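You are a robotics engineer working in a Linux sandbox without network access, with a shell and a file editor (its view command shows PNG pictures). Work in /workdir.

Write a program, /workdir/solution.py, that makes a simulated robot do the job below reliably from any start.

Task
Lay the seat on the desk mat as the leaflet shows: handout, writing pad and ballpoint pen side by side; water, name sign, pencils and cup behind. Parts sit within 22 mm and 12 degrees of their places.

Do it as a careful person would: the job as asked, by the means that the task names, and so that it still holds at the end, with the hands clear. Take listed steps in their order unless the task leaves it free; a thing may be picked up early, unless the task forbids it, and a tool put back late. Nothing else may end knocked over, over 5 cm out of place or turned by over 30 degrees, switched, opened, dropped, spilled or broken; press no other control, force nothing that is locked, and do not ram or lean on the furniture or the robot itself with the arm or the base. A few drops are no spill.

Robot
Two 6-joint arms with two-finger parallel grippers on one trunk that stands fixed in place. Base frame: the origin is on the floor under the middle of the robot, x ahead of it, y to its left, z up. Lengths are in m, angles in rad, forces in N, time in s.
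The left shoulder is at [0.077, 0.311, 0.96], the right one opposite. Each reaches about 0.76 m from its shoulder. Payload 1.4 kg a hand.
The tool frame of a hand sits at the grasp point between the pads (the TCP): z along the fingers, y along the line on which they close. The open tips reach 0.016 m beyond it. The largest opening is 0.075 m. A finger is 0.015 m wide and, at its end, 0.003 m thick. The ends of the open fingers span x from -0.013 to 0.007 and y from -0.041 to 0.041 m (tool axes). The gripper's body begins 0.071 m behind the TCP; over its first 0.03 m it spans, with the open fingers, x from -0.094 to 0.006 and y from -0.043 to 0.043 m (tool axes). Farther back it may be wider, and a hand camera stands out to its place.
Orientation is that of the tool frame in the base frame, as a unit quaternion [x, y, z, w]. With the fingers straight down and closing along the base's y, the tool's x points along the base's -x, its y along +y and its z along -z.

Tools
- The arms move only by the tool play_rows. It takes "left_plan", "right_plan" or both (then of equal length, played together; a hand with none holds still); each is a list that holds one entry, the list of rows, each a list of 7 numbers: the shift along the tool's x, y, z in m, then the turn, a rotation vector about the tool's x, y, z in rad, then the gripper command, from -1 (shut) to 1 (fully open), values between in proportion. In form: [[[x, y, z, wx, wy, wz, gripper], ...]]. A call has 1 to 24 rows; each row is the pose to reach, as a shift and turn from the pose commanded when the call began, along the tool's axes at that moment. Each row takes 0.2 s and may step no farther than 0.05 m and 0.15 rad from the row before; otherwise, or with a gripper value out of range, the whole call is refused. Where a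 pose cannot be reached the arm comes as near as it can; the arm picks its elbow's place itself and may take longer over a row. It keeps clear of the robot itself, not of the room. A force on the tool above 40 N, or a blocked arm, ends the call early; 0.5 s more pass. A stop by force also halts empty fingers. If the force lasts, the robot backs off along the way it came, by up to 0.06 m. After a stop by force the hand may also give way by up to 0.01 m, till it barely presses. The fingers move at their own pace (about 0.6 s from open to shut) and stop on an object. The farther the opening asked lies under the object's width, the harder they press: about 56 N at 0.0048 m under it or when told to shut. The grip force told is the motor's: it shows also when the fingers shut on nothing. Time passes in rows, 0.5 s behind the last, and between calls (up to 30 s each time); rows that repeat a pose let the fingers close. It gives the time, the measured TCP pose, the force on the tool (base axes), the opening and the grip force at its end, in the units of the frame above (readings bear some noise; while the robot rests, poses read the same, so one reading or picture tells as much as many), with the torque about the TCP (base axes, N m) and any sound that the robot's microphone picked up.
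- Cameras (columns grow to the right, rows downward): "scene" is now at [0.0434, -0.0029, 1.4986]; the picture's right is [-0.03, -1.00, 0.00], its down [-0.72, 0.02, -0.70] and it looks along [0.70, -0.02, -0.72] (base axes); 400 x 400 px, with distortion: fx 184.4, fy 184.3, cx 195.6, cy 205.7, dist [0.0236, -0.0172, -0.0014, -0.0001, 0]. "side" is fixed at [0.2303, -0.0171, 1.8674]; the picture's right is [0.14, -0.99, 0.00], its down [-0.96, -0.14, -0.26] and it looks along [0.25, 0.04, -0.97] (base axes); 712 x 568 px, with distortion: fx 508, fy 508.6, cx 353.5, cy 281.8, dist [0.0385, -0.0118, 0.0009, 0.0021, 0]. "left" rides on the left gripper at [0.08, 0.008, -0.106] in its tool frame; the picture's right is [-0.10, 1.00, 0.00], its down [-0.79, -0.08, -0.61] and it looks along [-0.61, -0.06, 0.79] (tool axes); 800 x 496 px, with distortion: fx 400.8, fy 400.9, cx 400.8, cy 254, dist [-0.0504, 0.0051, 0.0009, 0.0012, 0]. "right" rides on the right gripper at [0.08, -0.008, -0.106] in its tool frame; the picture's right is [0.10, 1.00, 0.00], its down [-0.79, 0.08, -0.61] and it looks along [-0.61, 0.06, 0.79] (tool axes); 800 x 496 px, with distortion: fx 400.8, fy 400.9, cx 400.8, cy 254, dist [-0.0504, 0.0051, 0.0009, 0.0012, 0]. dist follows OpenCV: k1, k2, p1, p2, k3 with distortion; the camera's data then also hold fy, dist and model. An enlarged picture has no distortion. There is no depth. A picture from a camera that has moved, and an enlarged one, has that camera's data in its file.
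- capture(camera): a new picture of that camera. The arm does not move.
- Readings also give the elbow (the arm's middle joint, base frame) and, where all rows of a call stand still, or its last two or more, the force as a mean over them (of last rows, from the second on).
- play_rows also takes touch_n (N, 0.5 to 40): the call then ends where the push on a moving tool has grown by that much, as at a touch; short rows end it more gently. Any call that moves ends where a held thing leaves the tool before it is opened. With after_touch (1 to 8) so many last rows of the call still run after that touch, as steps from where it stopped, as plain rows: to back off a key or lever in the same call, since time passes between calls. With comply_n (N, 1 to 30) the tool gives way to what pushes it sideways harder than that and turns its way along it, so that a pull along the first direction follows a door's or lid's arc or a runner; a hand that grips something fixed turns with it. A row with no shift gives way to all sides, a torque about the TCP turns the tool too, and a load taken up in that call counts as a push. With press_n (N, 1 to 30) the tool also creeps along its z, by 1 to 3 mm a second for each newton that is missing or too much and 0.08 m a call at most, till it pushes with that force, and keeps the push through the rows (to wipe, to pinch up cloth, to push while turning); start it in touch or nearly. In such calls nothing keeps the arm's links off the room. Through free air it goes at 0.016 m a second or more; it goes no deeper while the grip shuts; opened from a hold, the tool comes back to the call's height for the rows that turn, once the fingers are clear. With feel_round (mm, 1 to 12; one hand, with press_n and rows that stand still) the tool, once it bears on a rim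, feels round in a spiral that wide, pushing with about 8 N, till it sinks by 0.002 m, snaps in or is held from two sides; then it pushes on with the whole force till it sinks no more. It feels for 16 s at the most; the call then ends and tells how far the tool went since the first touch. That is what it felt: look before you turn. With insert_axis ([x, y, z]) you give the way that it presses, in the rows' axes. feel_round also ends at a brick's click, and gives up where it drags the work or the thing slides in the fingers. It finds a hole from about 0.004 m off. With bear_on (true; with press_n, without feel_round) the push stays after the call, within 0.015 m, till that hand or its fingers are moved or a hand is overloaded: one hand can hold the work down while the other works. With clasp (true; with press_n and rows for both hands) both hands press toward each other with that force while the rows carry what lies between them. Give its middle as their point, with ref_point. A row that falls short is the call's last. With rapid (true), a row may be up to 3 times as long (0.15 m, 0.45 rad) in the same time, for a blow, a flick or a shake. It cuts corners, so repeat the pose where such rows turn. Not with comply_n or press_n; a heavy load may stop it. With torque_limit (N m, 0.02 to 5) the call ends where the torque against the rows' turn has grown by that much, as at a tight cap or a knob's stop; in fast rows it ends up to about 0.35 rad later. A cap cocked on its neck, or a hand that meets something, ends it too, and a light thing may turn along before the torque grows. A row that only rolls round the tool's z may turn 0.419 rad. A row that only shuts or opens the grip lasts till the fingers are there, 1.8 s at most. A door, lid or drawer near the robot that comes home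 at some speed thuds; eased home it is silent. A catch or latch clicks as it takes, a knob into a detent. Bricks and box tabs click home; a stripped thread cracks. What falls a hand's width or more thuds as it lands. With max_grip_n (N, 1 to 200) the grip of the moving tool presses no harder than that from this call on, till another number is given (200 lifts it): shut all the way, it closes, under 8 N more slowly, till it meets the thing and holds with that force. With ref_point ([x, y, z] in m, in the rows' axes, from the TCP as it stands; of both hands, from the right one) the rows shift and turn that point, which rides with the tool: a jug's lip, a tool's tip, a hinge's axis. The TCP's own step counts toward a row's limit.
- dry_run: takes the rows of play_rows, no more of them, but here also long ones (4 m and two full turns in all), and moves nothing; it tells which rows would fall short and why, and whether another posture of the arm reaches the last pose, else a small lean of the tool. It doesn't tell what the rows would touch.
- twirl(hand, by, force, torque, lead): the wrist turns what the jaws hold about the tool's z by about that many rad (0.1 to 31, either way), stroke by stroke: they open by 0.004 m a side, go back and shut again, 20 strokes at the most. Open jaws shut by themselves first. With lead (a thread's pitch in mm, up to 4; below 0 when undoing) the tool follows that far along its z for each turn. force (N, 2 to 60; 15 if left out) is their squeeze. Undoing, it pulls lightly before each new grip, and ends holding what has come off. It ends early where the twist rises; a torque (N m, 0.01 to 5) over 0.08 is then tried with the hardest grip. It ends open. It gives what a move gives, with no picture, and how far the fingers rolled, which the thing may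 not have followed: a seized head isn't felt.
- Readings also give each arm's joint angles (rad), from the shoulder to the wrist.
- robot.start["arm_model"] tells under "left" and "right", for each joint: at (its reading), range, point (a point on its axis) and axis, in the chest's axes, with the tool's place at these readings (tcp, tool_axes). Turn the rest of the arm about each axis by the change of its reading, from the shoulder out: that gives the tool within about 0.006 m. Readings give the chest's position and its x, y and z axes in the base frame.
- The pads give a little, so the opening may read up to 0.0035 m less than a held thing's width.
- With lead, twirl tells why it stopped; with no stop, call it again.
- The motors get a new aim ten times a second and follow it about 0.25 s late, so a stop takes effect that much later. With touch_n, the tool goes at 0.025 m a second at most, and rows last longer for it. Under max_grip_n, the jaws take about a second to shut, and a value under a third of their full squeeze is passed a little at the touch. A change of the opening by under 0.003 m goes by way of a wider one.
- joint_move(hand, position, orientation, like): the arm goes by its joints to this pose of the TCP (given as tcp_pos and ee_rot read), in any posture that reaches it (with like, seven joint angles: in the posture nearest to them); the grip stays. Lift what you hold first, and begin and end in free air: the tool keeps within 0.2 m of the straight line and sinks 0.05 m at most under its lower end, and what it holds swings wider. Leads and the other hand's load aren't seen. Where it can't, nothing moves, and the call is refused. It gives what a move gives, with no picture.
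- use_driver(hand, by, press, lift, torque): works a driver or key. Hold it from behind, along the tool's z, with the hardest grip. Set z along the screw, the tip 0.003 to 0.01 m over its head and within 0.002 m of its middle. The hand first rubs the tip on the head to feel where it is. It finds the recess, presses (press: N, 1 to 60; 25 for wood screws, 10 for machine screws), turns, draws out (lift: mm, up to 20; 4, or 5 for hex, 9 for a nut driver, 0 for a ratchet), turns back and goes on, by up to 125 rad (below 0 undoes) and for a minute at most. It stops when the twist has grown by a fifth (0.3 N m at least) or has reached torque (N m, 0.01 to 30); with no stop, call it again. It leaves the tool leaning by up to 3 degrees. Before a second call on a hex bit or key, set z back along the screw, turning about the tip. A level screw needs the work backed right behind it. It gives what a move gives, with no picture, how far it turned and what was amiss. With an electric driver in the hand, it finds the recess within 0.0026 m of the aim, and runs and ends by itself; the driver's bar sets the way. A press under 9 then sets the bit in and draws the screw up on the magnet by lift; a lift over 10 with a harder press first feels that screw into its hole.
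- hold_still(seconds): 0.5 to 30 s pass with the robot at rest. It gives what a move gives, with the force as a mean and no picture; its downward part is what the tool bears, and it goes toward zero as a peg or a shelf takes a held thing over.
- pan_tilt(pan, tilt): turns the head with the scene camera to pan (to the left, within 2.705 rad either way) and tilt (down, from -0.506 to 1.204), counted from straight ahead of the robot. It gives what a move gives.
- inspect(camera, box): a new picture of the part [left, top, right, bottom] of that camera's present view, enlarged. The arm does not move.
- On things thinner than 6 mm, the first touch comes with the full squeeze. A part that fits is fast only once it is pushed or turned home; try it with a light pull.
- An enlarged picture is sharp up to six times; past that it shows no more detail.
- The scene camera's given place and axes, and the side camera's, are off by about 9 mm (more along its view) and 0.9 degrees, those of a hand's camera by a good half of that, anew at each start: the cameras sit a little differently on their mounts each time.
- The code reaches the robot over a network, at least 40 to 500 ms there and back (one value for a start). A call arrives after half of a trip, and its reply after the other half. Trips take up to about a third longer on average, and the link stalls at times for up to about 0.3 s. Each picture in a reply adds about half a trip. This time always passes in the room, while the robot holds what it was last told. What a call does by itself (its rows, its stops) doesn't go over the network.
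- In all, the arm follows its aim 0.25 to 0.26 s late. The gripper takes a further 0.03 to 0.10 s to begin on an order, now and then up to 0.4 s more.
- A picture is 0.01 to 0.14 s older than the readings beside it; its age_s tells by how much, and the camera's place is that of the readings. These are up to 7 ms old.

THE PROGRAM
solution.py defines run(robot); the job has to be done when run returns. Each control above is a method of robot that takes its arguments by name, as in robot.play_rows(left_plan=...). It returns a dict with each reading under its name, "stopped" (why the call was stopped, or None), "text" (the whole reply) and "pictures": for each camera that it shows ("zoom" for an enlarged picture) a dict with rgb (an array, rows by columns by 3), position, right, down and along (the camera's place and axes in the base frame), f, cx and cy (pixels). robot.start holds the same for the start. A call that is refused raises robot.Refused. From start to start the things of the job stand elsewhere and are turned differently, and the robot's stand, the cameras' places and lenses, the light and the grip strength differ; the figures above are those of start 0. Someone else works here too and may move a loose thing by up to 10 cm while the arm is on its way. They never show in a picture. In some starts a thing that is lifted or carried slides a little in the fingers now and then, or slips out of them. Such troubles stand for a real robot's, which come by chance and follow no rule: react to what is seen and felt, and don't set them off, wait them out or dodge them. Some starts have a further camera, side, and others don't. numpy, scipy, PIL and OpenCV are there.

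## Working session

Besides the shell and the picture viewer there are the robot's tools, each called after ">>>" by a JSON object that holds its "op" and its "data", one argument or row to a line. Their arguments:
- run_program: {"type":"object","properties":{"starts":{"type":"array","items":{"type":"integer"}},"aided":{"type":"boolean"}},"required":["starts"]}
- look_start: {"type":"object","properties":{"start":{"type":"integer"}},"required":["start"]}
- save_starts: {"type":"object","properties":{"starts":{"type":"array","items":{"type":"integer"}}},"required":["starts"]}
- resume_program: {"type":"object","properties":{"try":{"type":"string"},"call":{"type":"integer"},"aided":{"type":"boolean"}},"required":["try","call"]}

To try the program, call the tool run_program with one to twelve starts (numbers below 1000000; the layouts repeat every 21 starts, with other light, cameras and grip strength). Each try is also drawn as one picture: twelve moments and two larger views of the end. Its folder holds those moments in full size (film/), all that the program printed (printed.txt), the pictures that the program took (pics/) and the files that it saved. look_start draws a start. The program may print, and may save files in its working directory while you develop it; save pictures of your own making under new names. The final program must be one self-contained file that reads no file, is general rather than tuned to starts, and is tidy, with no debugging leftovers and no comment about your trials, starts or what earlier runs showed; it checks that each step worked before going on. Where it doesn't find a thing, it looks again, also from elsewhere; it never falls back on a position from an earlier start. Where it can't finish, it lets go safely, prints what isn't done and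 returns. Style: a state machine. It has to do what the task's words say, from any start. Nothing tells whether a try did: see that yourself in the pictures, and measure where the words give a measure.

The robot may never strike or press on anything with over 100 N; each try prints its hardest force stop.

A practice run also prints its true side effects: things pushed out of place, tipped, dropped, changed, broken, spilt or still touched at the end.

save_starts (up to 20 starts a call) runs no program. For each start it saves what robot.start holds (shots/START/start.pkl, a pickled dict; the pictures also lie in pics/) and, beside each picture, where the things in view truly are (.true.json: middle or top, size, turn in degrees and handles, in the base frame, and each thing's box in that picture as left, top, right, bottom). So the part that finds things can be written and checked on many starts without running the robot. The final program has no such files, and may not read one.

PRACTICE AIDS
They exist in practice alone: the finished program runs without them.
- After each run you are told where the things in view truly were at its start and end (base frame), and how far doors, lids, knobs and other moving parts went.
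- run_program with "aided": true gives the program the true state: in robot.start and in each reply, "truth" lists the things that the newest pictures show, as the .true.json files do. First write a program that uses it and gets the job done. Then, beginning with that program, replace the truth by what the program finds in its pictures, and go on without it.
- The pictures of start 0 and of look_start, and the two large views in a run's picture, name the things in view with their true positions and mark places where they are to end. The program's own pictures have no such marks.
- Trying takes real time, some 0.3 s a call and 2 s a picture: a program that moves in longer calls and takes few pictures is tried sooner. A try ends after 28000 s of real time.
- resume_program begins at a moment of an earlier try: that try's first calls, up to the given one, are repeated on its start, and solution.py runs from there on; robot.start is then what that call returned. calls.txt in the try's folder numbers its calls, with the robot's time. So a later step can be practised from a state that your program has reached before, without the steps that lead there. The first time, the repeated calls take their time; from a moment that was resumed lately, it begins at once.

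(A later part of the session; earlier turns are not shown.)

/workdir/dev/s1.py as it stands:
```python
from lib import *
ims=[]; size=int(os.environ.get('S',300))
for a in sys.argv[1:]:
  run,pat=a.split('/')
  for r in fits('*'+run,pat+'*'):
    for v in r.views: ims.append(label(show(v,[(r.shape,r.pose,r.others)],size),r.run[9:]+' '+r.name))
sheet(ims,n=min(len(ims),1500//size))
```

>>> {"op": "run_program", "data": {
  "starts": [63,64,65,66,68,69,71,73]
}}

```text
start 63: the program ran to its end; ended at 1069 s after 769 calls; force stops 0; side effects: none; picture: runs/015_start63/film.png
truly, at the start (base frame, m): handout booklet middle [0.514, -0.186, 0.832], turned 94.0 degrees; blank writing pad middle [0.512, -0.231, 0.832], turned 97.0 degrees; ballpoint pen middle [0.642, 0.435, 0.77], turned 93.0 degrees; sign foot middle [0.564, 0.235, 0.764], turned 90.0 degrees; name plate middle [0.511, -0.276, 0.798], turned -2.0 degrees; sealed water bottle middle [0.511, -0.446, 0.817], turned 98.0 degrees; pencil block middle [0.5, -0.063, 0.77], turned -33.0 degrees; pencil middle [0.416, -0.333, 0.831], turned -92.0 degrees; pencil middle [0.452, -0.334, 0.831], turned -92.0 degrees; cup holder middle [0.477, 0.127, 0.771], turned 113.0 degrees; guest cup middle [0.389, 0.383, 0.792], turned -102.0 degrees; desk mat middle [0.555, 0.075, 0.751], turned -90.0 degrees; paper sorter middle [0.511, -0.266, 0.771], turned -92.0 degrees; serving board middle [0.565, 0.389, 0.758], turned -87.0 degrees
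truly, at the end (base frame, m): handout booklet middle [0.517, 0.188, 0.755], turned -90.0 degrees; blank writing pad middle [0.517, 0.012, 0.756], turned -91.0 degrees; ballpoint pen middle [0.515, -0.097, 0.76], turned 90.0 degrees; sign foot middle [0.68, 0.133, 0.764], turned 90.0 degrees; name plate middle [0.679, 0.131, 0.801], turned 90.0 degrees; sealed water bottle middle [0.668, 0.253, 0.82], turned 158.0 degrees; pencil block middle [0.664, 0.006, 0.77], turned -90.0 degrees; pencil middle [0.664, -0.008, 0.832], turned -71.0 degrees; pencil middle [0.664, 0.02, 0.832], turned -77.0 degrees; cup holder middle [0.673, -0.086, 0.771], turned -91.0 degrees; guest cup middle [0.675, -0.072, 0.795], turned -180.0 degrees
truly, parts that move: head chair seat turns from 0 (shut) to 90 (open) degrees: 0 at the start, 0 to 0 on the way, 0 at the end
1 setbacks; The seat is laid.

start 64: the program ran to its end; ended at 787 s after 579 calls; force stops 0; side effects: none; picture: runs/015_start64/film.png
truly, at the start (base frame, m): handout booklet middle [0.386, -0.246, 0.832], turned 102.0 degrees; blank writing pad middle [0.39, -0.291, 0.832], turned 104.0 degrees; ballpoint pen middle [0.553, 0.38, 0.77], turned 92.0 degrees; sign foot middle [0.51, 0.249, 0.763], turned -177.0 degrees; name plate middle [0.395, -0.336, 0.798], turned 6.0 degrees; sealed water bottle middle [0.564, -0.115, 0.82], turned -5.0 degrees; pencil block middle [0.457, -0.119, 0.77], turned -91.0 degrees; pencil middle [0.309, -0.405, 0.831], turned -84.0 degrees; pencil middle [0.345, -0.401, 0.831], turned -84.0 degrees; cup holder middle [0.502, 0.164, 0.771], turned -86.0 degrees; guest cup middle [0.298, 0.354, 0.792], turned 169.0 degrees; paper sorter middle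 [0.394, -0.326, 0.771], turned -84.0 degrees; serving board middle [0.475, 0.337, 0.758], turned -88.0 degrees; desk mat middle [0.455, 0.025, 0.751], turned -90.0 degrees
truly, at the end (base frame, m): handout booklet middle [0.417, 0.138, 0.755], turned -90.0 degrees; blank writing pad middle [0.418, -0.038, 0.756], turned -90.0 degrees; ballpoint pen middle [0.413, -0.15, 0.76], turned 90.0 degrees; sign foot middle [0.571, 0.081, 0.764], turned 90.0 degrees; name plate middle [0.571, 0.081, 0.801], turned 91.0 degrees; sealed water bottle middle [0.568, 0.201, 0.82], turned 26.0 degrees; pencil block middle [0.567, -0.052, 0.77], turned 90.0 degrees; pencil middle [0.564, -0.037, 0.832], turned -90.0 degrees; pencil middle [0.568, -0.065, 0.832], turned 60.0 degrees; cup holder middle [0.574, -0.133, 0.771], turned -90.0 degrees; guest cup middle [0.572, -0.12, 0.795], turned -175.0 degrees; paper sorter middle [0.393, -0.326, 0.771], turned -85.0 degrees
truly, parts that move: head chair seat turns from 0 (shut) to 90 (open) degrees: 0 at the start, 0 to 0 on the way, 0 at the end
1 setbacks; The seat is laid.

start 65: the program ran to its end; ended at 1267 s after 886 calls; force stops 0; side effects: seat pencil on the floor; picture: runs/015_start65/film.png
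truly, at the start (base frame, m): handout booklet middle [0.501, -0.286, 0.832], turned 90.0 degrees; blank writing pad middle [0.496, -0.331, 0.832], turned 93.0 degrees; ballpoint pen middle [0.636, 0.334, 0.77], turned 96.0 degrees; sign foot middle [0.52, 0.037, 0.764], turned 95.0 degrees; name plate middle [0.492, -0.376, 0.798], turned -6.0 degrees; sealed water bottle middle [0.703, -0.262, 0.818], turned -118.0 degrees; pencil block middle [0.384, -0.164, 0.769], turned 107.0 degrees; pencil middle [0.394, -0.425, 0.831], turned -96.0 degrees; pencil middle [0.429, -0.429, 0.831], turned -96.0 degrees; cup holder middle [0.618, 0.014, 0.771], turned 114.0 degrees; guest cup middle [0.416, 0.293, 0.793], turned 130.0 degrees; serving board middle [0.561, 0.285, 0.758], turned -84.0 degrees; paper sorter middle [0.493, -0.366, 0.771], turned -96.0 degrees
truly, at the end (base frame, m): handout booklet middle [0.517, 0.091, 0.755], turned -90.0 degrees; blank writing pad middle [0.518, -0.083, 0.756], turned -90.0 degrees; ballpoint pen middle [0.518, -0.198, 0.76], turned 90.0 degrees; sign foot middle [0.677, 0.026, 0.764], turned 89.0 degrees; name plate middle [0.674, 0.035, 0.801], turned 89.0 degrees; sealed water bottle middle [0.675, 0.152, 0.82], turned -73.0 degrees; pencil block middle [0.689, -0.097, 0.77], turned 68.0 degrees; pencil middle [-0.006, -0.357, 0.004], turned 83.0 degrees; pencil middle [0.684, -0.109, 0.832], turned -8.0 degrees; cup holder middle [0.579, -0.599, 0.768], turned -27.0 degrees; guest cup middle [0.416, 0.293, 0.793], turned 130.0 degrees
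truly, parts that move: head chair seat turns from 0 (shut) to 90 (open) degrees: 0 at the start, 0 to 0 on the way, 0 at the end
9 setbacks; Not done: pencil block, second pencil, cup holder, cup.

start 66: the program ran to its end; ended at 997 s after 616 calls; force stops 0; side effects: none; picture: runs/015_start66/film.png
truly, at the start (base frame, m): handout booklet middle [0.462, -0.238, 0.832], turned 98.0 degrees; blank writing pad middle [0.463, -0.283, 0.832], turned 100.0 degrees; ballpoint pen middle [0.582, 0.38, 0.77], turned 86.0 degrees; sign foot middle [0.486, 0.034, 0.764], turned -77.0 degrees; name plate middle [0.464, -0.328, 0.798], turned 1.0 degrees; sealed water bottle middle [0.663, -0.143, 0.82], turned -173.0 degrees; pencil block middle [0.346, -0.146, 0.77], turned -157.0 degrees; pencil middle [0.373, -0.39, 0.831], turned -89.0 degrees; pencil middle [0.409, -0.389, 0.831], turned -89.0 degrees; cup holder middle [0.671, 0.054, 0.771], turned -127.0 degrees; guest cup middle [0.389, 0.38, 0.793], turned -166.0 degrees; desk mat middle [0.505, 0.025, 0.751], turned -90.0 degrees; paper sorter middle [0.464, -0.318, 0.771], turned -89.0 degrees; serving board middle [0.5, 0.345, 0.758], turned -94.0 degrees
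truly, at the end (base frame, m): handout booklet middle [0.458, 0.137, 0.755], turned -91.0 degrees; blank writing pad middle [0.468, -0.03, 0.756], turned -90.0 degrees; ballpoint pen middle [0.471, -0.146, 0.76], turned 89.0 degrees; sign foot middle [0.632, 0.068, 0.764], turned -90.0 degrees; name plate middle [0.632, 0.066, 0.801], turned 90.0 degrees; sealed water bottle middle [0.625, 0.201, 0.82], turned -158.0 degrees; pencil block middle [0.613, -0.051, 0.77], turned -90.0 degrees; pencil middle [0.614, -0.037, 0.832], turned -136.0 degrees; pencil middle [0.614, -0.064, 0.832], turned 29.0 degrees; cup holder middle [0.626, -0.133, 0.771], turned -92.0 degrees; guest cup middle [0.628, -0.122, 0.795], turned -123.0 degrees
truly, parts that move: head chair seat turns from 0 (shut) to 90 (open) degrees: 0 at the start, 0 to 0 on the way, 0 at the end
0 setbacks; The seat is laid.

start 68: the program ran to its end; ended at 878 s after 675 calls; force stops 0; side effects: none; picture: runs/015_start68/film.png
truly, at the start (base frame, m): handout booklet middle [0.434, -0.262, 0.832], turned 99.0 degrees; blank writing pad middle [0.436, -0.307, 0.832], turned 101.0 degrees; ballpoint pen middle [0.59, 0.388, 0.77], turned 91.0 degrees; sign foot middle [0.478, -0.001, 0.764], turned -74.0 degrees; name plate middle [0.437, -0.352, 0.798], turned 2.0 degrees; sealed water bottle middle [0.58, -0.331, 0.818], turned 103.0 degrees; pencil block middle [0.528, -0.158, 0.77], turned 82.0 degrees; pencil middle [0.348, -0.415, 0.831], turned -88.0 degrees; pencil middle [0.384, -0.414, 0.831], turned -88.0 degrees; cup holder middle [0.642, 0.201, 0.771], turned -28.0 degrees; guest cup middle [0.42, 0.332, 0.793], turned -146.0 degrees; desk mat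 middle [0.505, 0.025, 0.751], turned -90.0 degrees; paper sorter middle [0.437, -0.342, 0.771], turned -88.0 degrees; serving board middle [0.511, 0.347, 0.758], turned -89.0 degrees
truly, at the end (base frame, m): handout booklet middle [0.468, 0.138, 0.755], turned -90.0 degrees; blank writing pad middle [0.468, -0.034, 0.756], turned -90.0 degrees; ballpoint pen middle [0.468, -0.148, 0.76], turned 90.0 degrees; sign foot middle [0.628, 0.077, 0.764], turned -90.0 degrees; name plate middle [0.625, 0.084, 0.801], turned 90.0 degrees; sealed water bottle middle [0.626, 0.199, 0.82], turned 104.0 degrees; pencil block middle [0.611, -0.049, 0.77], turned -93.0 degrees; pencil middle [0.347, -0.416, 0.831], turned -88.0 degrees; pencil middle [0.611, -0.034, 0.832], turned 26.0 degrees; cup holder middle [0.459, -0.018, 0.777], turned -62.0 degrees; guest cup middle [0.42, 0.332, 0.793], turned -146.0 degrees; paper sorter middle [0.437, -0.344, 0.771], turned -88.0 degrees
truly, parts that move: head chair seat turns from 0 (shut) to 90 (open) degrees: 0 at the start, 0 to 0 on the way, 0 at the end
9 setbacks; Not done: first pencil, second pencil, cup holder, cup.

start 69: the program ran to its end; ended at 1985 s after 1272 calls; force stops 0; side effects: none; picture: runs/015_start69/film.png
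truly, at the start (base frame, m): handout booklet middle [0.441, -0.262, 0.832], turned 103.0 degrees; blank writing pad middle [0.446, -0.307, 0.832], turned 105.0 degrees; ballpoint pen middle [0.566, 0.367, 0.77], turned 90.0 degrees; sign foot middle [0.424, 0.035, 0.764], turned 99.0 degrees; name plate middle [0.451, -0.352, 0.798], turned 6.0 degrees; sealed water bottle middle [0.416, -0.164, 0.82], turned 92.0 degrees; pencil block middle [0.598, -0.089, 0.77], turned -37.0 degrees; pencil middle [0.366, -0.422, 0.831], turned -84.0 degrees; pencil middle [0.402, -0.418, 0.831], turned -84.0 degrees; cup holder middle [0.532, 0.046, 0.771], turned 30.0 degrees; guest cup middle [0.384, 0.328, 0.793], turned -105.0 degrees; desk mat middle [0.505, 0.025, 0.751], turned -90.0 degrees; paper sorter middle [0.45, -0.342, 0.771], turned -84.0 degrees; serving board middle [0.486, 0.326, 0.758], turned -90.0 degrees
truly, at the end (base frame, m): handout booklet middle [0.466, 0.143, 0.755], turned -89.0 degrees; blank writing pad middle [0.469, -0.033, 0.756], turned -90.0 degrees; ballpoint pen middle [0.465, -0.151, 0.76], turned 90.0 degrees; sign foot middle [0.606, 0.099, 0.764], turned 70.0 degrees; name plate middle [0.449, -0.351, 0.798], turned 7.0 degrees; sealed water bottle middle [0.396, 0.112, 0.824], turned 124.0 degrees; pencil block middle [0.622, -0.042, 0.77], turned -90.0 degrees; pencil middle [0.621, -0.056, 0.832], turned -89.0 degrees; pencil middle [0.622, -0.028, 0.832], turned -44.0 degrees; cup holder middle [0.617, -0.133, 0.771], turned -96.0 degrees; guest cup middle [0.62, -0.121, 0.795], turned -159.0 degrees
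truly, parts that move: head chair seat turns from 0 (shut) to 90 (open) degrees: 0 at the start, 0 to 0 on the way, 0 at the end
4 setbacks; Not done: sign foot, name plate, bottle.

start 71: the program ran to its end; ended at 694 s after 603 calls; force stops 0; side effects: none; picture: runs/015_start71/film.png
truly, at the start (base frame, m): handout booklet middle [0.397, -0.132, 0.832], turned 151.0 degrees; blank writing pad middle [0.398, -0.177, 0.832], turned 105.0 degrees; ballpoint pen middle [0.522, 0.484, 0.77], turned 90.0 degrees; sign foot middle [0.536, 0.122, 0.764], turned 55.0 degrees; name plate middle [0.4, -0.222, 0.798], turned 2.0 degrees; sealed water bottle middle [0.37, -0.489, 0.817], turned 64.0 degrees; pencil block middle [0.383, -0.339, 0.771], turned 86.0 degrees; pencil middle [0.31, -0.285, 0.831], turned -88.0 degrees; pencil middle [0.346, -0.284, 0.831], turned -88.0 degrees; cup holder middle [0.428, 0.256, 0.771], turned 20.0 degrees; guest cup middle [0.308, 0.462, 0.793], turned -43.0 degrees; serving board middle [0.442, 0.443, 0.758], turned -90.0 degrees; paper sorter middle [0.4, -0.212, 0.771], turned -88.0 degrees; gel pen middle [0.607, -0.643, 0.755], turned 92.0 degrees; desk mat middle [0.455, 0.125, 0.751], turned -90.0 degrees
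truly, at the end (base frame, m): handout booklet middle [0.521, 0.023, 0.755], turned -99.0 degrees; blank writing pad middle [0.398, -0.177, 0.832], turned 119.0 degrees; ballpoint pen middle [0.414, -0.053, 0.76], turned 90.0 degrees; sign foot middle [0.574, 0.179, 0.764], turned -90.0 degrees; name plate middle [0.4, -0.222, 0.798], turned 2.0 degrees; sealed water bottle middle [0.572, 0.301, 0.82], turned -176.0 degrees; pencil block middle [0.383, -0.339, 0.771], turned 86.0 degrees; pencil middle [0.31, -0.285, 0.831], turned -88.0 degrees; pencil middle [0.346, -0.284, 0.831], turned -88.0 degrees; cup holder middle [0.493, -0.457, 0.768], turned -117.0 degrees; guest cup middle [0.308, 0.462, 0.793], turned -43.0 degrees; serving board middle [0.442, 0.443, 0.758], turned -90.0 degrees
truly, parts that move: head chair seat turns from 0 (shut) to 90 (open) degrees: 0 at the start, 0 to 0 on the way, 0 at the end
9 setbacks; Not done: handout, pad, name plate, pencil block, first pencil, second pencil, cup holder, cup.

start 73: the program ran to its end; ended at 927 s after 608 calls; force stops 1, the hardest at 43 N; side effects: none; picture: runs/015_start73/film.png
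truly, at the start (base frame, m): handout booklet middle [0.483, -0.181, 0.832], turned 96.0 degrees; blank writing pad middle [0.482, -0.226, 0.832], turned 98.0 degrees; ballpoint pen middle [0.623, 0.439, 0.77], turned 91.0 degrees; sign foot middle [0.721, 0.152, 0.764], turned 94.0 degrees; name plate middle [0.482, -0.271, 0.798], turned -1.0 degrees; sealed water bottle middle [0.742, -0.042, 0.818], turned 55.0 degrees; pencil block middle [0.433, -0.462, 0.767], turned 66.0 degrees; pencil middle [0.389, -0.33, 0.831], turned -91.0 degrees; pencil middle [0.425, -0.33, 0.831], turned -91.0 degrees; cup holder middle [0.404, 0.273, 0.771], turned 83.0 degrees; guest cup middle [0.419, 0.393, 0.793], turned -89.0 degrees; serving board middle [0.544, 0.396, 0.758], turned -89.0 degrees; paper sorter middle [0.482, -0.261, 0.771], turned -91.0 degrees
truly, at the end (base frame, m): handout booklet middle [0.517, 0.19, 0.755], turned -90.0 degrees; blank writing pad middle [0.518, 0.016, 0.756], turned -90.0 degrees; ballpoint pen middle [0.514, -0.101, 0.76], turned 90.0 degrees; sign foot middle [0.679, 0.133, 0.764], turned 90.0 degrees; name plate middle [0.679, 0.132, 0.801], turned 90.0 degrees; sealed water bottle middle [0.677, 0.252, 0.82], turned 100.0 degrees; pencil block middle [0.66, -0.004, 0.77], turned 90.0 degrees; pencil middle [0.659, 0.01, 0.832], turned -104.0 degrees; pencil middle [0.657, -0.014, 0.832], turned -90.0 degrees; cup holder middle [0.672, -0.092, 0.771], turned -90.0 degrees; guest cup middle [0.671, -0.077, 0.795], turned -165.0 degrees
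truly, parts that move: head chair seat turns from 0 (shut) to 90 (open) degrees: 0 at the start, 0 to 0 on the way, 0 at the end
2 setbacks; The seat is laid.
```

```bash
cd /workdir; ls runs/015_start63 runs/015_start63/film | tr '\n' ' '; cat > dev/sb.sh <<'E'
# setbacks per run: sb.sh 015
for d in /workdir/runs/$1*; do echo "== ${d##*/}"; awk '/^#.* (pick|push) /{n++; last=$3" "$4" "$5" "$6} /^#/{c=$1} /^[A-Z_]*: /{s=$0; sub(/stopped in row/,"row",s); sub(/ \([a-z]* hand\)/,"",s); sub(/; the commanded.*/,"",s); sub(/\(the readings.*/,"",s); sub(/arm was stopped/,"",s); print c,"n" n,last,"|",s} /Traceback|Error/{print}' $d/log.txt | uniq -f2 -c | sed 's/  */ /g'; done
E
sh dev/sb.sh 015; cat > dev/rpa.sh <<'E'
cd /workdir; export OMP_NUM_THREADS=1; for a in "$@"; do ls runs | grep "^$a"; done | xargs -P2 -n1 python dev/rp.py
E
(sh dev/rpa.sh 015_start65 015_start68 015_start69 015_start71 015_start73 015_start63 015_start64 015_start66 > /tmp/r.txt 2>&1 &)
```

```text
runs/015_start63: calls.txt film film.png log.txt pics printed.txt record.pkl solution.py  runs/015_start63/film: 00_0s.png 01_48s.png 02_72s.png 03_111s.png 04_174s.png 05_258s.png 06_320s.png 07_451s.png 08_628s.png 09_828s.png 10_924s.png 11_1069s.png == 015_start63
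 1 #462 n14 pick first pencil right | INSERT: the pencil block is no longer where it was
== 015_start64
 1 #366 n10 pick cup right h88t56>h-15t55 | SET_DOWN: the right : row 6: the held thing left the tool
== 015_start65
 1 #440 n13 pick second pencil right | INSERT: the pencil block is no longer where it was
 3 #474 n13 pick second pencil right | INSERT: the second pencil does not go into the paper sorter
 5 #738 n13 pick second pencil right | INSERT: the second pencil is not to be seen over the paper sorter
== 015_start66
== 015_start68
 9 #421 n13 pick first pencil right | INSERT: the first pencil is not to be seen over the pencil block
== 015_start69
 1 #325 n9 pick bottle left h-15t30>h-30t30 | PICK: the left : row 5: the held thing left the tool
 1 #551 n17 pick sign foot left | PICK: the fingers missed the sign foot
 1 #1106 n34 pick cup right h45t43>h26t40 | INSERT: the right : row 12: the held thing left the tool
 1 #1214 n36 pick cup right h-30t30>h25t35 | INSERT: the right : row 2: the held thing left the tool
== 015_start71
 1 #165 n3 pick handout right h2t0>h-0t65 | CARRY: the right : row 15: the held thing left the tool
 8 #183 n4 push handout left h-30t40 | PUSH: the fingers came down on something beside the handout
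== 015_start73
 1 #365 n12 pick pencil block right | SET_DOWN: the right : row 16: the force on the tool passed its limit at 43 N 
 1 #501 n16 pick cup holder right | PICK: the cup holder is no longer where it was
```

```bash
cd /workdir && cat > dev/lg.sh <<'E'
# lg.sh RUN from to [grep -v pattern]
awk -v a=$2 -v b=$3 '/^ *#/{c=$1; sub("#","",c); c+=0} c>=a&&c<=b' /workdir/runs/$1/log.txt | grep -v "${4:-sight_f}" | sed 's/  */ /g; s/\. / /g; s/\.\]/]/g; s/\[ /[/g' | cut -c1-120
E
echo 71; sh dev/lg.sh 015_start71 165 260; echo 69; sh dev/lg.sh 015_start69 300 900 "^  \|carry\|set_down"
```

```text
71
#165 t234 carry gap 3.6
CARRY: the right arm was stopped: stopped in row 15 (right hand): the held thing left the tool; the commanded pose is no
#166 t238 recover 
#183 t247 choose off [105 -212 -0] False
#183 t247 push handout left h-30t40 [82 -188 19]>[61 -60 19] from [64.5 -100.5 3 0 0 -8.6]
 #186 sight HANDOUT 91/89/33 -8 -11 0 0 0 0
 lag push -0.7 0.8 10.6
PUSH: the fingers came down on something beside the handout
#187 t264 recover 
#205 t276 push handout left h-30t40 [83 -188 19]>[60 -60 19] from [64.9 -100.7 3 0 0 -8.6]
 #208 sight HANDOUT 91/82/33 -10 -11 0 0 0 0
 lag push 0.7 1.0 11.1
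PUSH: the fingers came down on something beside the handout
#209 t291 recover 
#227 t303 push handout left h-30t40 [88 -189 19]>[68 -61 19] from [65.2 -100.9 3 0 0 -8.6]
 #230 sight HANDOUT 91/84/32 -9 -12 0 0 0 0
 lag push 0.2 1.6 11.2
PUSH: the fingers came down on something beside the handout
#231 t319 recover 
#249 t330 push handout left h-30t40 [85 -188 19]>[57 -62 19] from [65.6 -101.2 3 0 0 -8.5]
 #252 sight HANDOUT 91/77/33 -9 -11 0 0 0 0
 lag push 0.2 1.1 10.1
PUSH: the fingers came down on something beside the handout
#253 t346 recover 
69
#325 t486 choose off [-1 1 -0] False
#325 t486 pick bottle left h-15t30>h-30t30 ASIDE [-1 91 7]>[-108 90 7]
PICK: the left arm was stopped: stopped in row 5 (left hand): the held thing left the tool; the commanded pose is now th
#333 t510 recover 
#350 t518 choose off [103 2 -0] False
#350 t518 pick bottle left h-15t30>h-15t30 ASIDE [-5 92 7]>[-27 150 7]
#378 t555 choose off [-1 -1 -0] False
#378 t555 pick bottle left h-15t30>h-15t30 ASIDE [-27 149 7]>[-81 150 7]
#406 t591 choose off [-1 0 -0] False
#406 t591 pick bottle left h-15t30>h-30t30 ASIDE [-82 150 7]>[-81 90 7]
#434 t629 choose off [-1 1 0] False
#434 t629 pick bottle right h45t30>h45t30 ASIDE [-82 91 7]>[-108 90 7]
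#462 t670 choose off [-1 -3 -0] False
#462 t670 pick pad right h6t10>h-0t65 PLACE [-59 -335 82]>[-40 -55 34]
#473 t698 lay 
#492 t717 choose off [5 3 -0] False
#492 t717 pick cup left h0t21>h-30t20 ASIDE [-119 303 5]>[27 90 7]
#521 t755 choose off [3 0 0] False
#521 t755 pick pen left h0t45>h-0t45 PLACE [-8 342 19]>[-111 -175 9]
#551 t805 choose off [2 -1 0] False
#551 t805 pick sign foot left h-0t50>h-94t51 PLACE [62 270 5]>[116 55 7]
PICK: the fingers missed the sign foot
#558 t834 recover 
#576 t844 choose off [-112 245 -2] False
#576 t844 pick sign foot left h0t50>h-94t51 PLACE [2 301 5]>[116 55 7]
#605 t899 choose off [2 1 -4] False
#605 t899 push sign foot right h46t48 [133 -15 24]>[76 11 24] from [115 56.3 3 0.1 0 86 ]
#625 t937 pick name plate right h6t60>h68t60 PLACE [-54 -377 8]>[99 75 11]
#634 t968 insert 
#657 t988 choose off [-1 -0 -0] True
#657 t988 pick name plate right h68t50>h6t50 ASIDE [99 74 11]>[-54 -377 8]
#666 t1020 insert 
#688 t1040 choose off [0 -0 -0] True
#688 t1040 pick name plate right h6t60>h69t60 PLACE [-54 -377 8]>[99 75 11]
#697 t1068 insert 
#723 t1091 choose off [-0 -1 -0] True
#723 t1091 pick name plate right h69t50>h6t50 ASIDE [99 74 11]>[-54 -377 8]
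#732 t1122 insert 
#758 t1145 choose off [-4 -1 -0] True
#758 t1145 pick name plate right h6t60>h70t60 PLACE [-58 -378 8]>[99 75 11]
#767 t1178 insert 
#792 t1203 choose off [-1 -1 -0] True
#792 t1203 pick name plate right h69t50>h6t50 ASIDE [99 73 11]>[-54 -377 8]
#801 t1233 insert 
#823 t1253 choose off [0 -0 -0] True
#823 t1253 pick name plate right h6t60>h70t60 PLACE [-54 -377 8]>[99 75 11]
#832 t1284 insert 
#855 t1304 choose off [-2 -5 -0] True
#855 t1304 pick name plate right h70t60>h6t60 ASIDE [98 70 11]>[-54 -377 8]
#864 t1338 insert 
#886 t1357 choose off [3 0 -0] True
#886 t1357 pick name plate right h6t60>h70t60 PLACE [-51 -377 8]>[100 75 11]
#895 t1390 insert 
```

View /workdir/runs/015_start69/film.png

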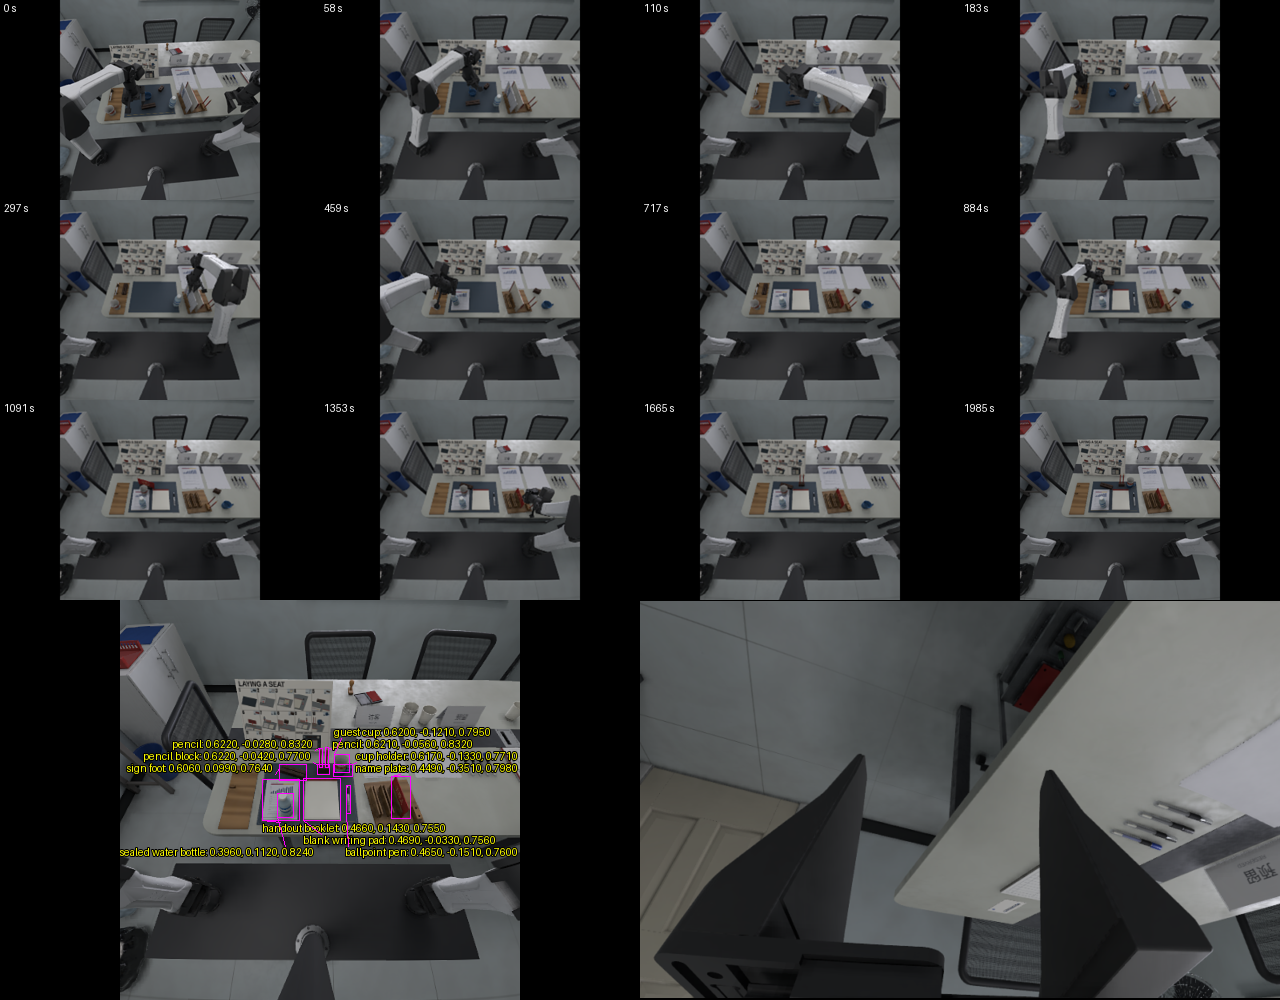

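```bash
cd /workdir && for k in HANDOUT PAD PLATE BOTTLE; do echo $k; for d in runs/015*; do grep "fit_held $k" $d/log.txt | sed -n 2p | awk -v d=${d##*start} '{printf "%s: %s x%s z%s r%s | ", d,$4,$5,$7,$9}'; done; echo; done; for s in 65 68 73; do echo == $s; done; sh dev/lg.sh 015_start65 380 560 "^   lag pick"; cat /tmp/r.txt
```

```text
HANDOUT
63: 100/87/94 x-2 z1 r0 | 64: 100/89/93 x-2 z-2 r0 | 65: 99/88/94 x3 z2 r0 | 66: 99/87/94 x2 z4 r0 | 68: 99/89/96 x10 z8 r0 | 69: 99/88/95 x9 z6 r4 | 73: 99/87/93 x-2 z-5 r0 | 
PAD
63: 83/92/95 x-8 z-6 r0 | 64: 83/92/95 x0 z1 r1 | 65: 83/93/96 x0 z-1 r0 | 66: 85/93/96 x2 z3 r0 | 68: 83/91/95 x-10 z-5 r0 | 69: 84/92/96 x1 z0 r0 | 73: 85/93/96 x6 z2 r0 | 
PLATE
63: 100/87/75 x-6 z-7 r0 | 64: 100/89/88 x2 z-3 r0 | 65: 99/88/89 x2 z-4 r0 | 66: 91/87/76 x-5 z-9 r0 | 68: 83/83/77 x1 z2 r0 | 69: 99/87/85 x3 z0 r0 | 73: 100/87/76 x1 z-2 r0 | 
BOTTLE
63: 87/79/60 x1 z0 r-1 | 64: 96/82/69 x-3 z1 r2 | 65: 95/60/60 x2 z-1 r3 | 66: 92/70/64 x-1 z0 r2 | 68: 88/71/66 x-1 z1 r2 | 69: 95/82/77 x-1 z-1 r2 | 71: 93/80/85 x-1 z0 r2 | 73: 94/60/64 x3 z-3 r2 | 
== 65
== 68
== 73
#385 t578 choose off [1 1 -0] False
#385 t578 pick first pencil right h-96t54>h15t55 PLACE [-125 -405 8]>[121 -88 9]
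 #388 sight PENCIL 99/94/75 -4 3 0 0 0 0
#393 t594 carry gap 6.3
#395 t601 insert 
 #405 sight BLOCK 100/86/17 2 0 0 0 0 0
 #405 sight BLOCK 96/88/98 0 0 0 0 0 0
 #405 sight BLOCK 95/79/80 0 0 0 0 0 0
 #405 sight BLOCK 97/75/99 -1 2 1 0 0 0
 #405 fit_held PENCIL 60/53/48 1 3 -2 0 -1 0
 #405 fit_held PENCIL 98/78/66 1 -1 7 0 -1 0
 #414 sight BLOCK 100/87/36 2 1 0 0 0 0
 #414 sight BLOCK 97/87/75 0 0 0 0 0 0
 #414 sight BLOCK 99/72/96 -1 1 1 0 0 0
 #414 sight BLOCK 99/82/75 1 0 0 0 0 0
 #414 fit_held PENCIL 98/76/73 0 -1 0 0 0 0
 #414 fit_held PENCIL 98/76/73 0 -1 0 0 0 0
 lag enter -0.4 -0.1 1.0
 lag enter 0.0 -0.1 2.4
#431 t644 choose off [1 1 -0] True
#431 t644 pick second pencil right h-53t54>h-15t60 PLACE [-161 -401 8]>[122 -60 9]
 #434 sight PENCIL 78/63/66 -7 33 0 0 0 0
#439 t662 carry gap 6.9
#440 t667 insert 
 #449 sight BLOCK 0/0/0 0 0 0 0 0 0
 #449 sight BLOCK 0/0/0 0 -9 0 0 0 0
 #449 sight BLOCK 59/56/80 8 -2 0 0 0 0
 #449 sight BLOCK 66/55/80 7 -3 0 0 0 0
 #449 fit_held PENCIL 49/5/46 0 0 0 0 0 -1
 #449 fit_held PENCIL 95/91/42 -4 -1 -12 0 1 0
 #457 sight BLOCK 0/0/0 0 0 0 0 0 0
 #457 sight BLOCK 0/0/0 0 0 0 0 0 0
 #457 sight BLOCK 48/48/83 9 -4 0 0 0 0
 #457 sight BLOCK 60/45/81 12 -1 0 0 0 0
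INSERT: the pencil block is no longer where it was
#457 t684 recover 
#473 t695 redirect 
#473 t695 carry gap 6.7
#474 t710 insert 
 #485 sight SORTER 64/75/19 -3 6 0 0 0 0
 #485 sight SORTER 79/82/56 0 0 0 0 0 0
 #485 sight SORTER 74/68/48 2 4 0 0 0 0
 #485 sight SORTER 75/71/73 -1 2 0 0 0 0
 #485 fit_held PENCIL 48/5/44 0 1 1 0 1 1
 #485 fit_held PENCIL 85/71/56 -8 2 4 0 1 1
 #494 sight SORTER 76/77/17 -9 5 0 0 0 0
 #494 sight SORTER 79/81/56 0 0 0 0 0 0
 #494 sight SORTER 74/70/72 -2 3 0 0 0 0
 #494 sight SORTER 75/68/48 0 4 0 0 0 0
 #494 fit_held PENCIL 78/66/67 0 2 -1 0 1 -1
 #494 fit_held PENCIL 82/62/72 0 3 0 0 3 0
 lag enter 20.6 -0.7 32.4
 lag enter 20.5 -0.0 31.8
 lag enter 19.7 -0.3 31.2
 #509 sight SORTER 77/75/18 -10 9 0 0 0 0
 #509 sight SORTER 75/83/54 0 0 0 0 0 0
 #509 sight SORTER 78/67/48 2 5 0 0 0 0
 #509 sight SORTER 78/71/72 0 2 0 0 0 0
 #509 fit_held PENCIL 82/66/68 0 1 -1 0 2 0
 #509 fit_held PENCIL 83/58/70 -6 0 -3 0 3 0
 lag enter 18.2 -0.4 31.2
 lag enter 18.4 -0.5 30.5
 lag enter 18.1 -1.2 30.2
 #524 sight SORTER 66/73/20 -6 11 0 0 0 0
 #524 sight SORTER 73/81/56 0 0 0 0 0 0
 #524 sight SORTER 79/73/75 -1 2 1 0 0 0
 #524 sight SORTER 79/67/48 1 4 0 0 0 0
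 #524 fit_held PENCIL 83/65/69 2 -2 1 -1 1 1
 #524 fit_held PENCIL 83/65/72 4 -2 2 0 2 1
 lag enter 15.5 -0.8 27.6
 lag enter 16.6 -1.8 27.0
 lag enter 15.4 -1.4 27.0
 #539 sight SORTER 68/76/18 5 10 0 0 0 0
 #539 sight SORTER 74/82/54 1 0 0 0 0 0
 #539 sight SORTER 76/68/48 0 4 0 0 0 0
 #539 sight SORTER 78/72/77 -2 3 1 0 0 0
 #539 fit_held PENCIL 81/68/67 1 0 0 0 0 0
 #539 fit_held PENCIL 84/72/65 3 0 0 0 -1 0
 lag enter 14.8 -1.1 25.3
 lag enter 14.3 -1.2 25.1
 lag enter 14.9 -0.5 24.3
INSERT: the second pencil does not go into the paper sorter
#546 t815 recover 
```

```bash
cd /workdir && for d in runs/014* runs/015*; do grep "sight HANDOUT" $d/log.txt | head -1 | sed "s/^ */${d##*start} /; s/  */ /g" | cut -c1-60; done | tr '\n' '|'; sleep 200; cat /tmp/r.txt; S=370 python dev/s1.py 71/0186 71/016[0-4]*HANDOUT 68/04[23]*fit_held_PENCIL; sh dev/lg.sh 015_start68 405 445; sh dev/lg.sh 015_start63 450 490;  sh dev/lg.sh 015_start73 350 392;  sh dev/lg.sh 015_start73 501 525
```

```text
42 #157 sight HANDOUT 0.88/0.91/0.46 [-2. 5.6 -0. -0. -0.2 0|44 #159 sight HANDOUT 0.86/0.91/0.48 [-2.8 7.8 0.1 -0. 0. -0|45 #128 sight HANDOUT 0.77/0.25/0.26 [-10.5 -8.4 -0. 0. -0.1|51 #122 sight HANDOUT 0.86/0.92/0.47 [-2. 5.4 -0. 0. -0.1 -0|52 #130 sight HANDOUT 0.80/0.92/0.48 [-3.5 12. 0. 0. -0.1 0.|56 #124 sight HANDOUT 0.85/0.92/0.49 [-5.3 10.8 0. 0. -0.2 0|63 #186 sight HANDOUT 87/92/44 -2 -1 0 0 0 0|64 #161 sight HANDOUT 85/92/44 -2 -2 0 0 0 0|65 #151 sight HANDOUT 85/91/47 -2 8 0 0 0 0|66 #123 sight HANDOUT 88/92/46 -3 3 0 0 0 0|68 #127 sight HANDOUT 73/91/31 -9 12 0 0 0 0|69 #186 sight HANDOUT 91/92/47 -2 9 0 0 0 0|71 #160 sight HANDOUT 96/92/45 -1 -4 0 0 0 0|73 #123 sight HANDOUT 87/92/79 -1 -2 0 0 0 0|015_start68 676 of 676 same
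015_start65 887 of 887 same
#412 t573 choose off [-0 2 -0] False
#412 t573 pick first pencil right h-87t57>h27t50 PLACE [-122 -440 8]>[108 -59 9]
 #415 sight PENCIL 89/94/70 -2 -10 -4 0 0 0
 lag pick 0.4 -1.5 1.1
#420 t590 carry gap 6.3
#421 t595 insert 
 #432 sight BLOCK 0/0/0 0 0 0 0 0 0
 #432 sight BLOCK 100/89/98 0 0 0 0 0 0
 #432 sight BLOCK 95/89/85 2 1 0 0 0 0
 #432 sight BLOCK 100/86/100 -1 0 1 0 0 0
 #432 fit_held PENCIL 45/32/59 -1 3 1 0 -1 0
 #432 fit_held PENCIL 62/56/69 -7 0 4 0 -1 0
 #432 fit_held PENCIL 46/48/61 3 0 10 0 12 0
 #432 fit_held PENCIL 42/44/92 -5 0 11 0 -14 1
 #432 fit_held PENCIL 37/23/56 7 0 0 0 12 0
 #432 fit_held PENCIL 24/16/93 10 3 11 0 -12 0
INSERT: the first pencil is not to be seen over the pencil block
#432 t611 recover 
#453 t610 choose off [-3 1 -0] False
#453 t610 pick first pencil right h23t52>h29t55 PLACE [-138 -407 8]>[112 -55 9]
 #456 sight PENCIL 86/89/56 4 15 1 0 0 0
 lag pick 1.0 -0.0 -0.3
#461 t628 carry gap 6.7
#462 t633 insert 
 #473 sight BLOCK 0/0/0 0 0 0 0 0 0
 #473 sight BLOCK 100/86/98 0 0 0 0 0 0
 #473 sight BLOCK 97/65/95 -1 1 1 0 0 0
 #473 sight BLOCK 97/78/100 -2 -1 1 0 0 0
 #473 fit_held PENCIL 98/88/48 0 0 0 -1 1 1
 #473 fit_held PENCIL 98/88/48 0 0 0 -1 1 1
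 lag enter -0.0 0.3 2.8
 lag enter 7.8 5.6 16.9
 lag enter -0.4 1.1 3.0
 lag enter 7.1 6.5 16.8
 lag enter 1.1 0.5 1.9
 lag enter 7.3 5.1 15.9
#353 t548 choose off [1 0 -0] False
#353 t548 pick pencil block right h-24t50>h-0t50 PLACE [-121 -537 -0]>[115 -75 3]
 #356 sight BLOCK 97/88/100 -3 3 0 0 0 0
 lag pick -1.3 0.8 -1.1
#361 t566 carry gap 55.6
 #365 fit_held BLOCK 87/92/79 0 0 -2 0 -5 0
 #365 fit_held BLOCK 84/91/79 0 0 -3 0 -7 0
#365 t575 set_down 
SET_DOWN: the right arm was stopped: stopped in row 16 (right hand): the force on the tool passed its limit at 43 N (the
#367 t582 recover 
#382 t589 redirect 
#382 t589 carry gap 55.5
 #386 fit_held BLOCK 42/77/80 2 0 -1 0 0 0
 #386 fit_held BLOCK 100/93/76 -4 0 -6 0 -1 0
#386 t602 set_down 
#501 t773 choose off [0 0 0] True
#501 t773 pick cup holder right h45t40>h30t40 PLACE [-16 -573 0]>[117 -155 3]
 #504 sight HOLDER 13/5/100 7 11 0 0 0 0
PICK: the cup holder is no longer where it was
#504 t783 recover 
#520 t794 choose off [-216 -415 -3] False
#520 t794 pick cup holder right h44t40>h30t40 PLACE [-102 -570 -0]>[117 -155 3]
 #523 sight HOLDER 74/69/100 -2 3 -2 0 0 0
 lag pick 1.0 1.1 2.0
```

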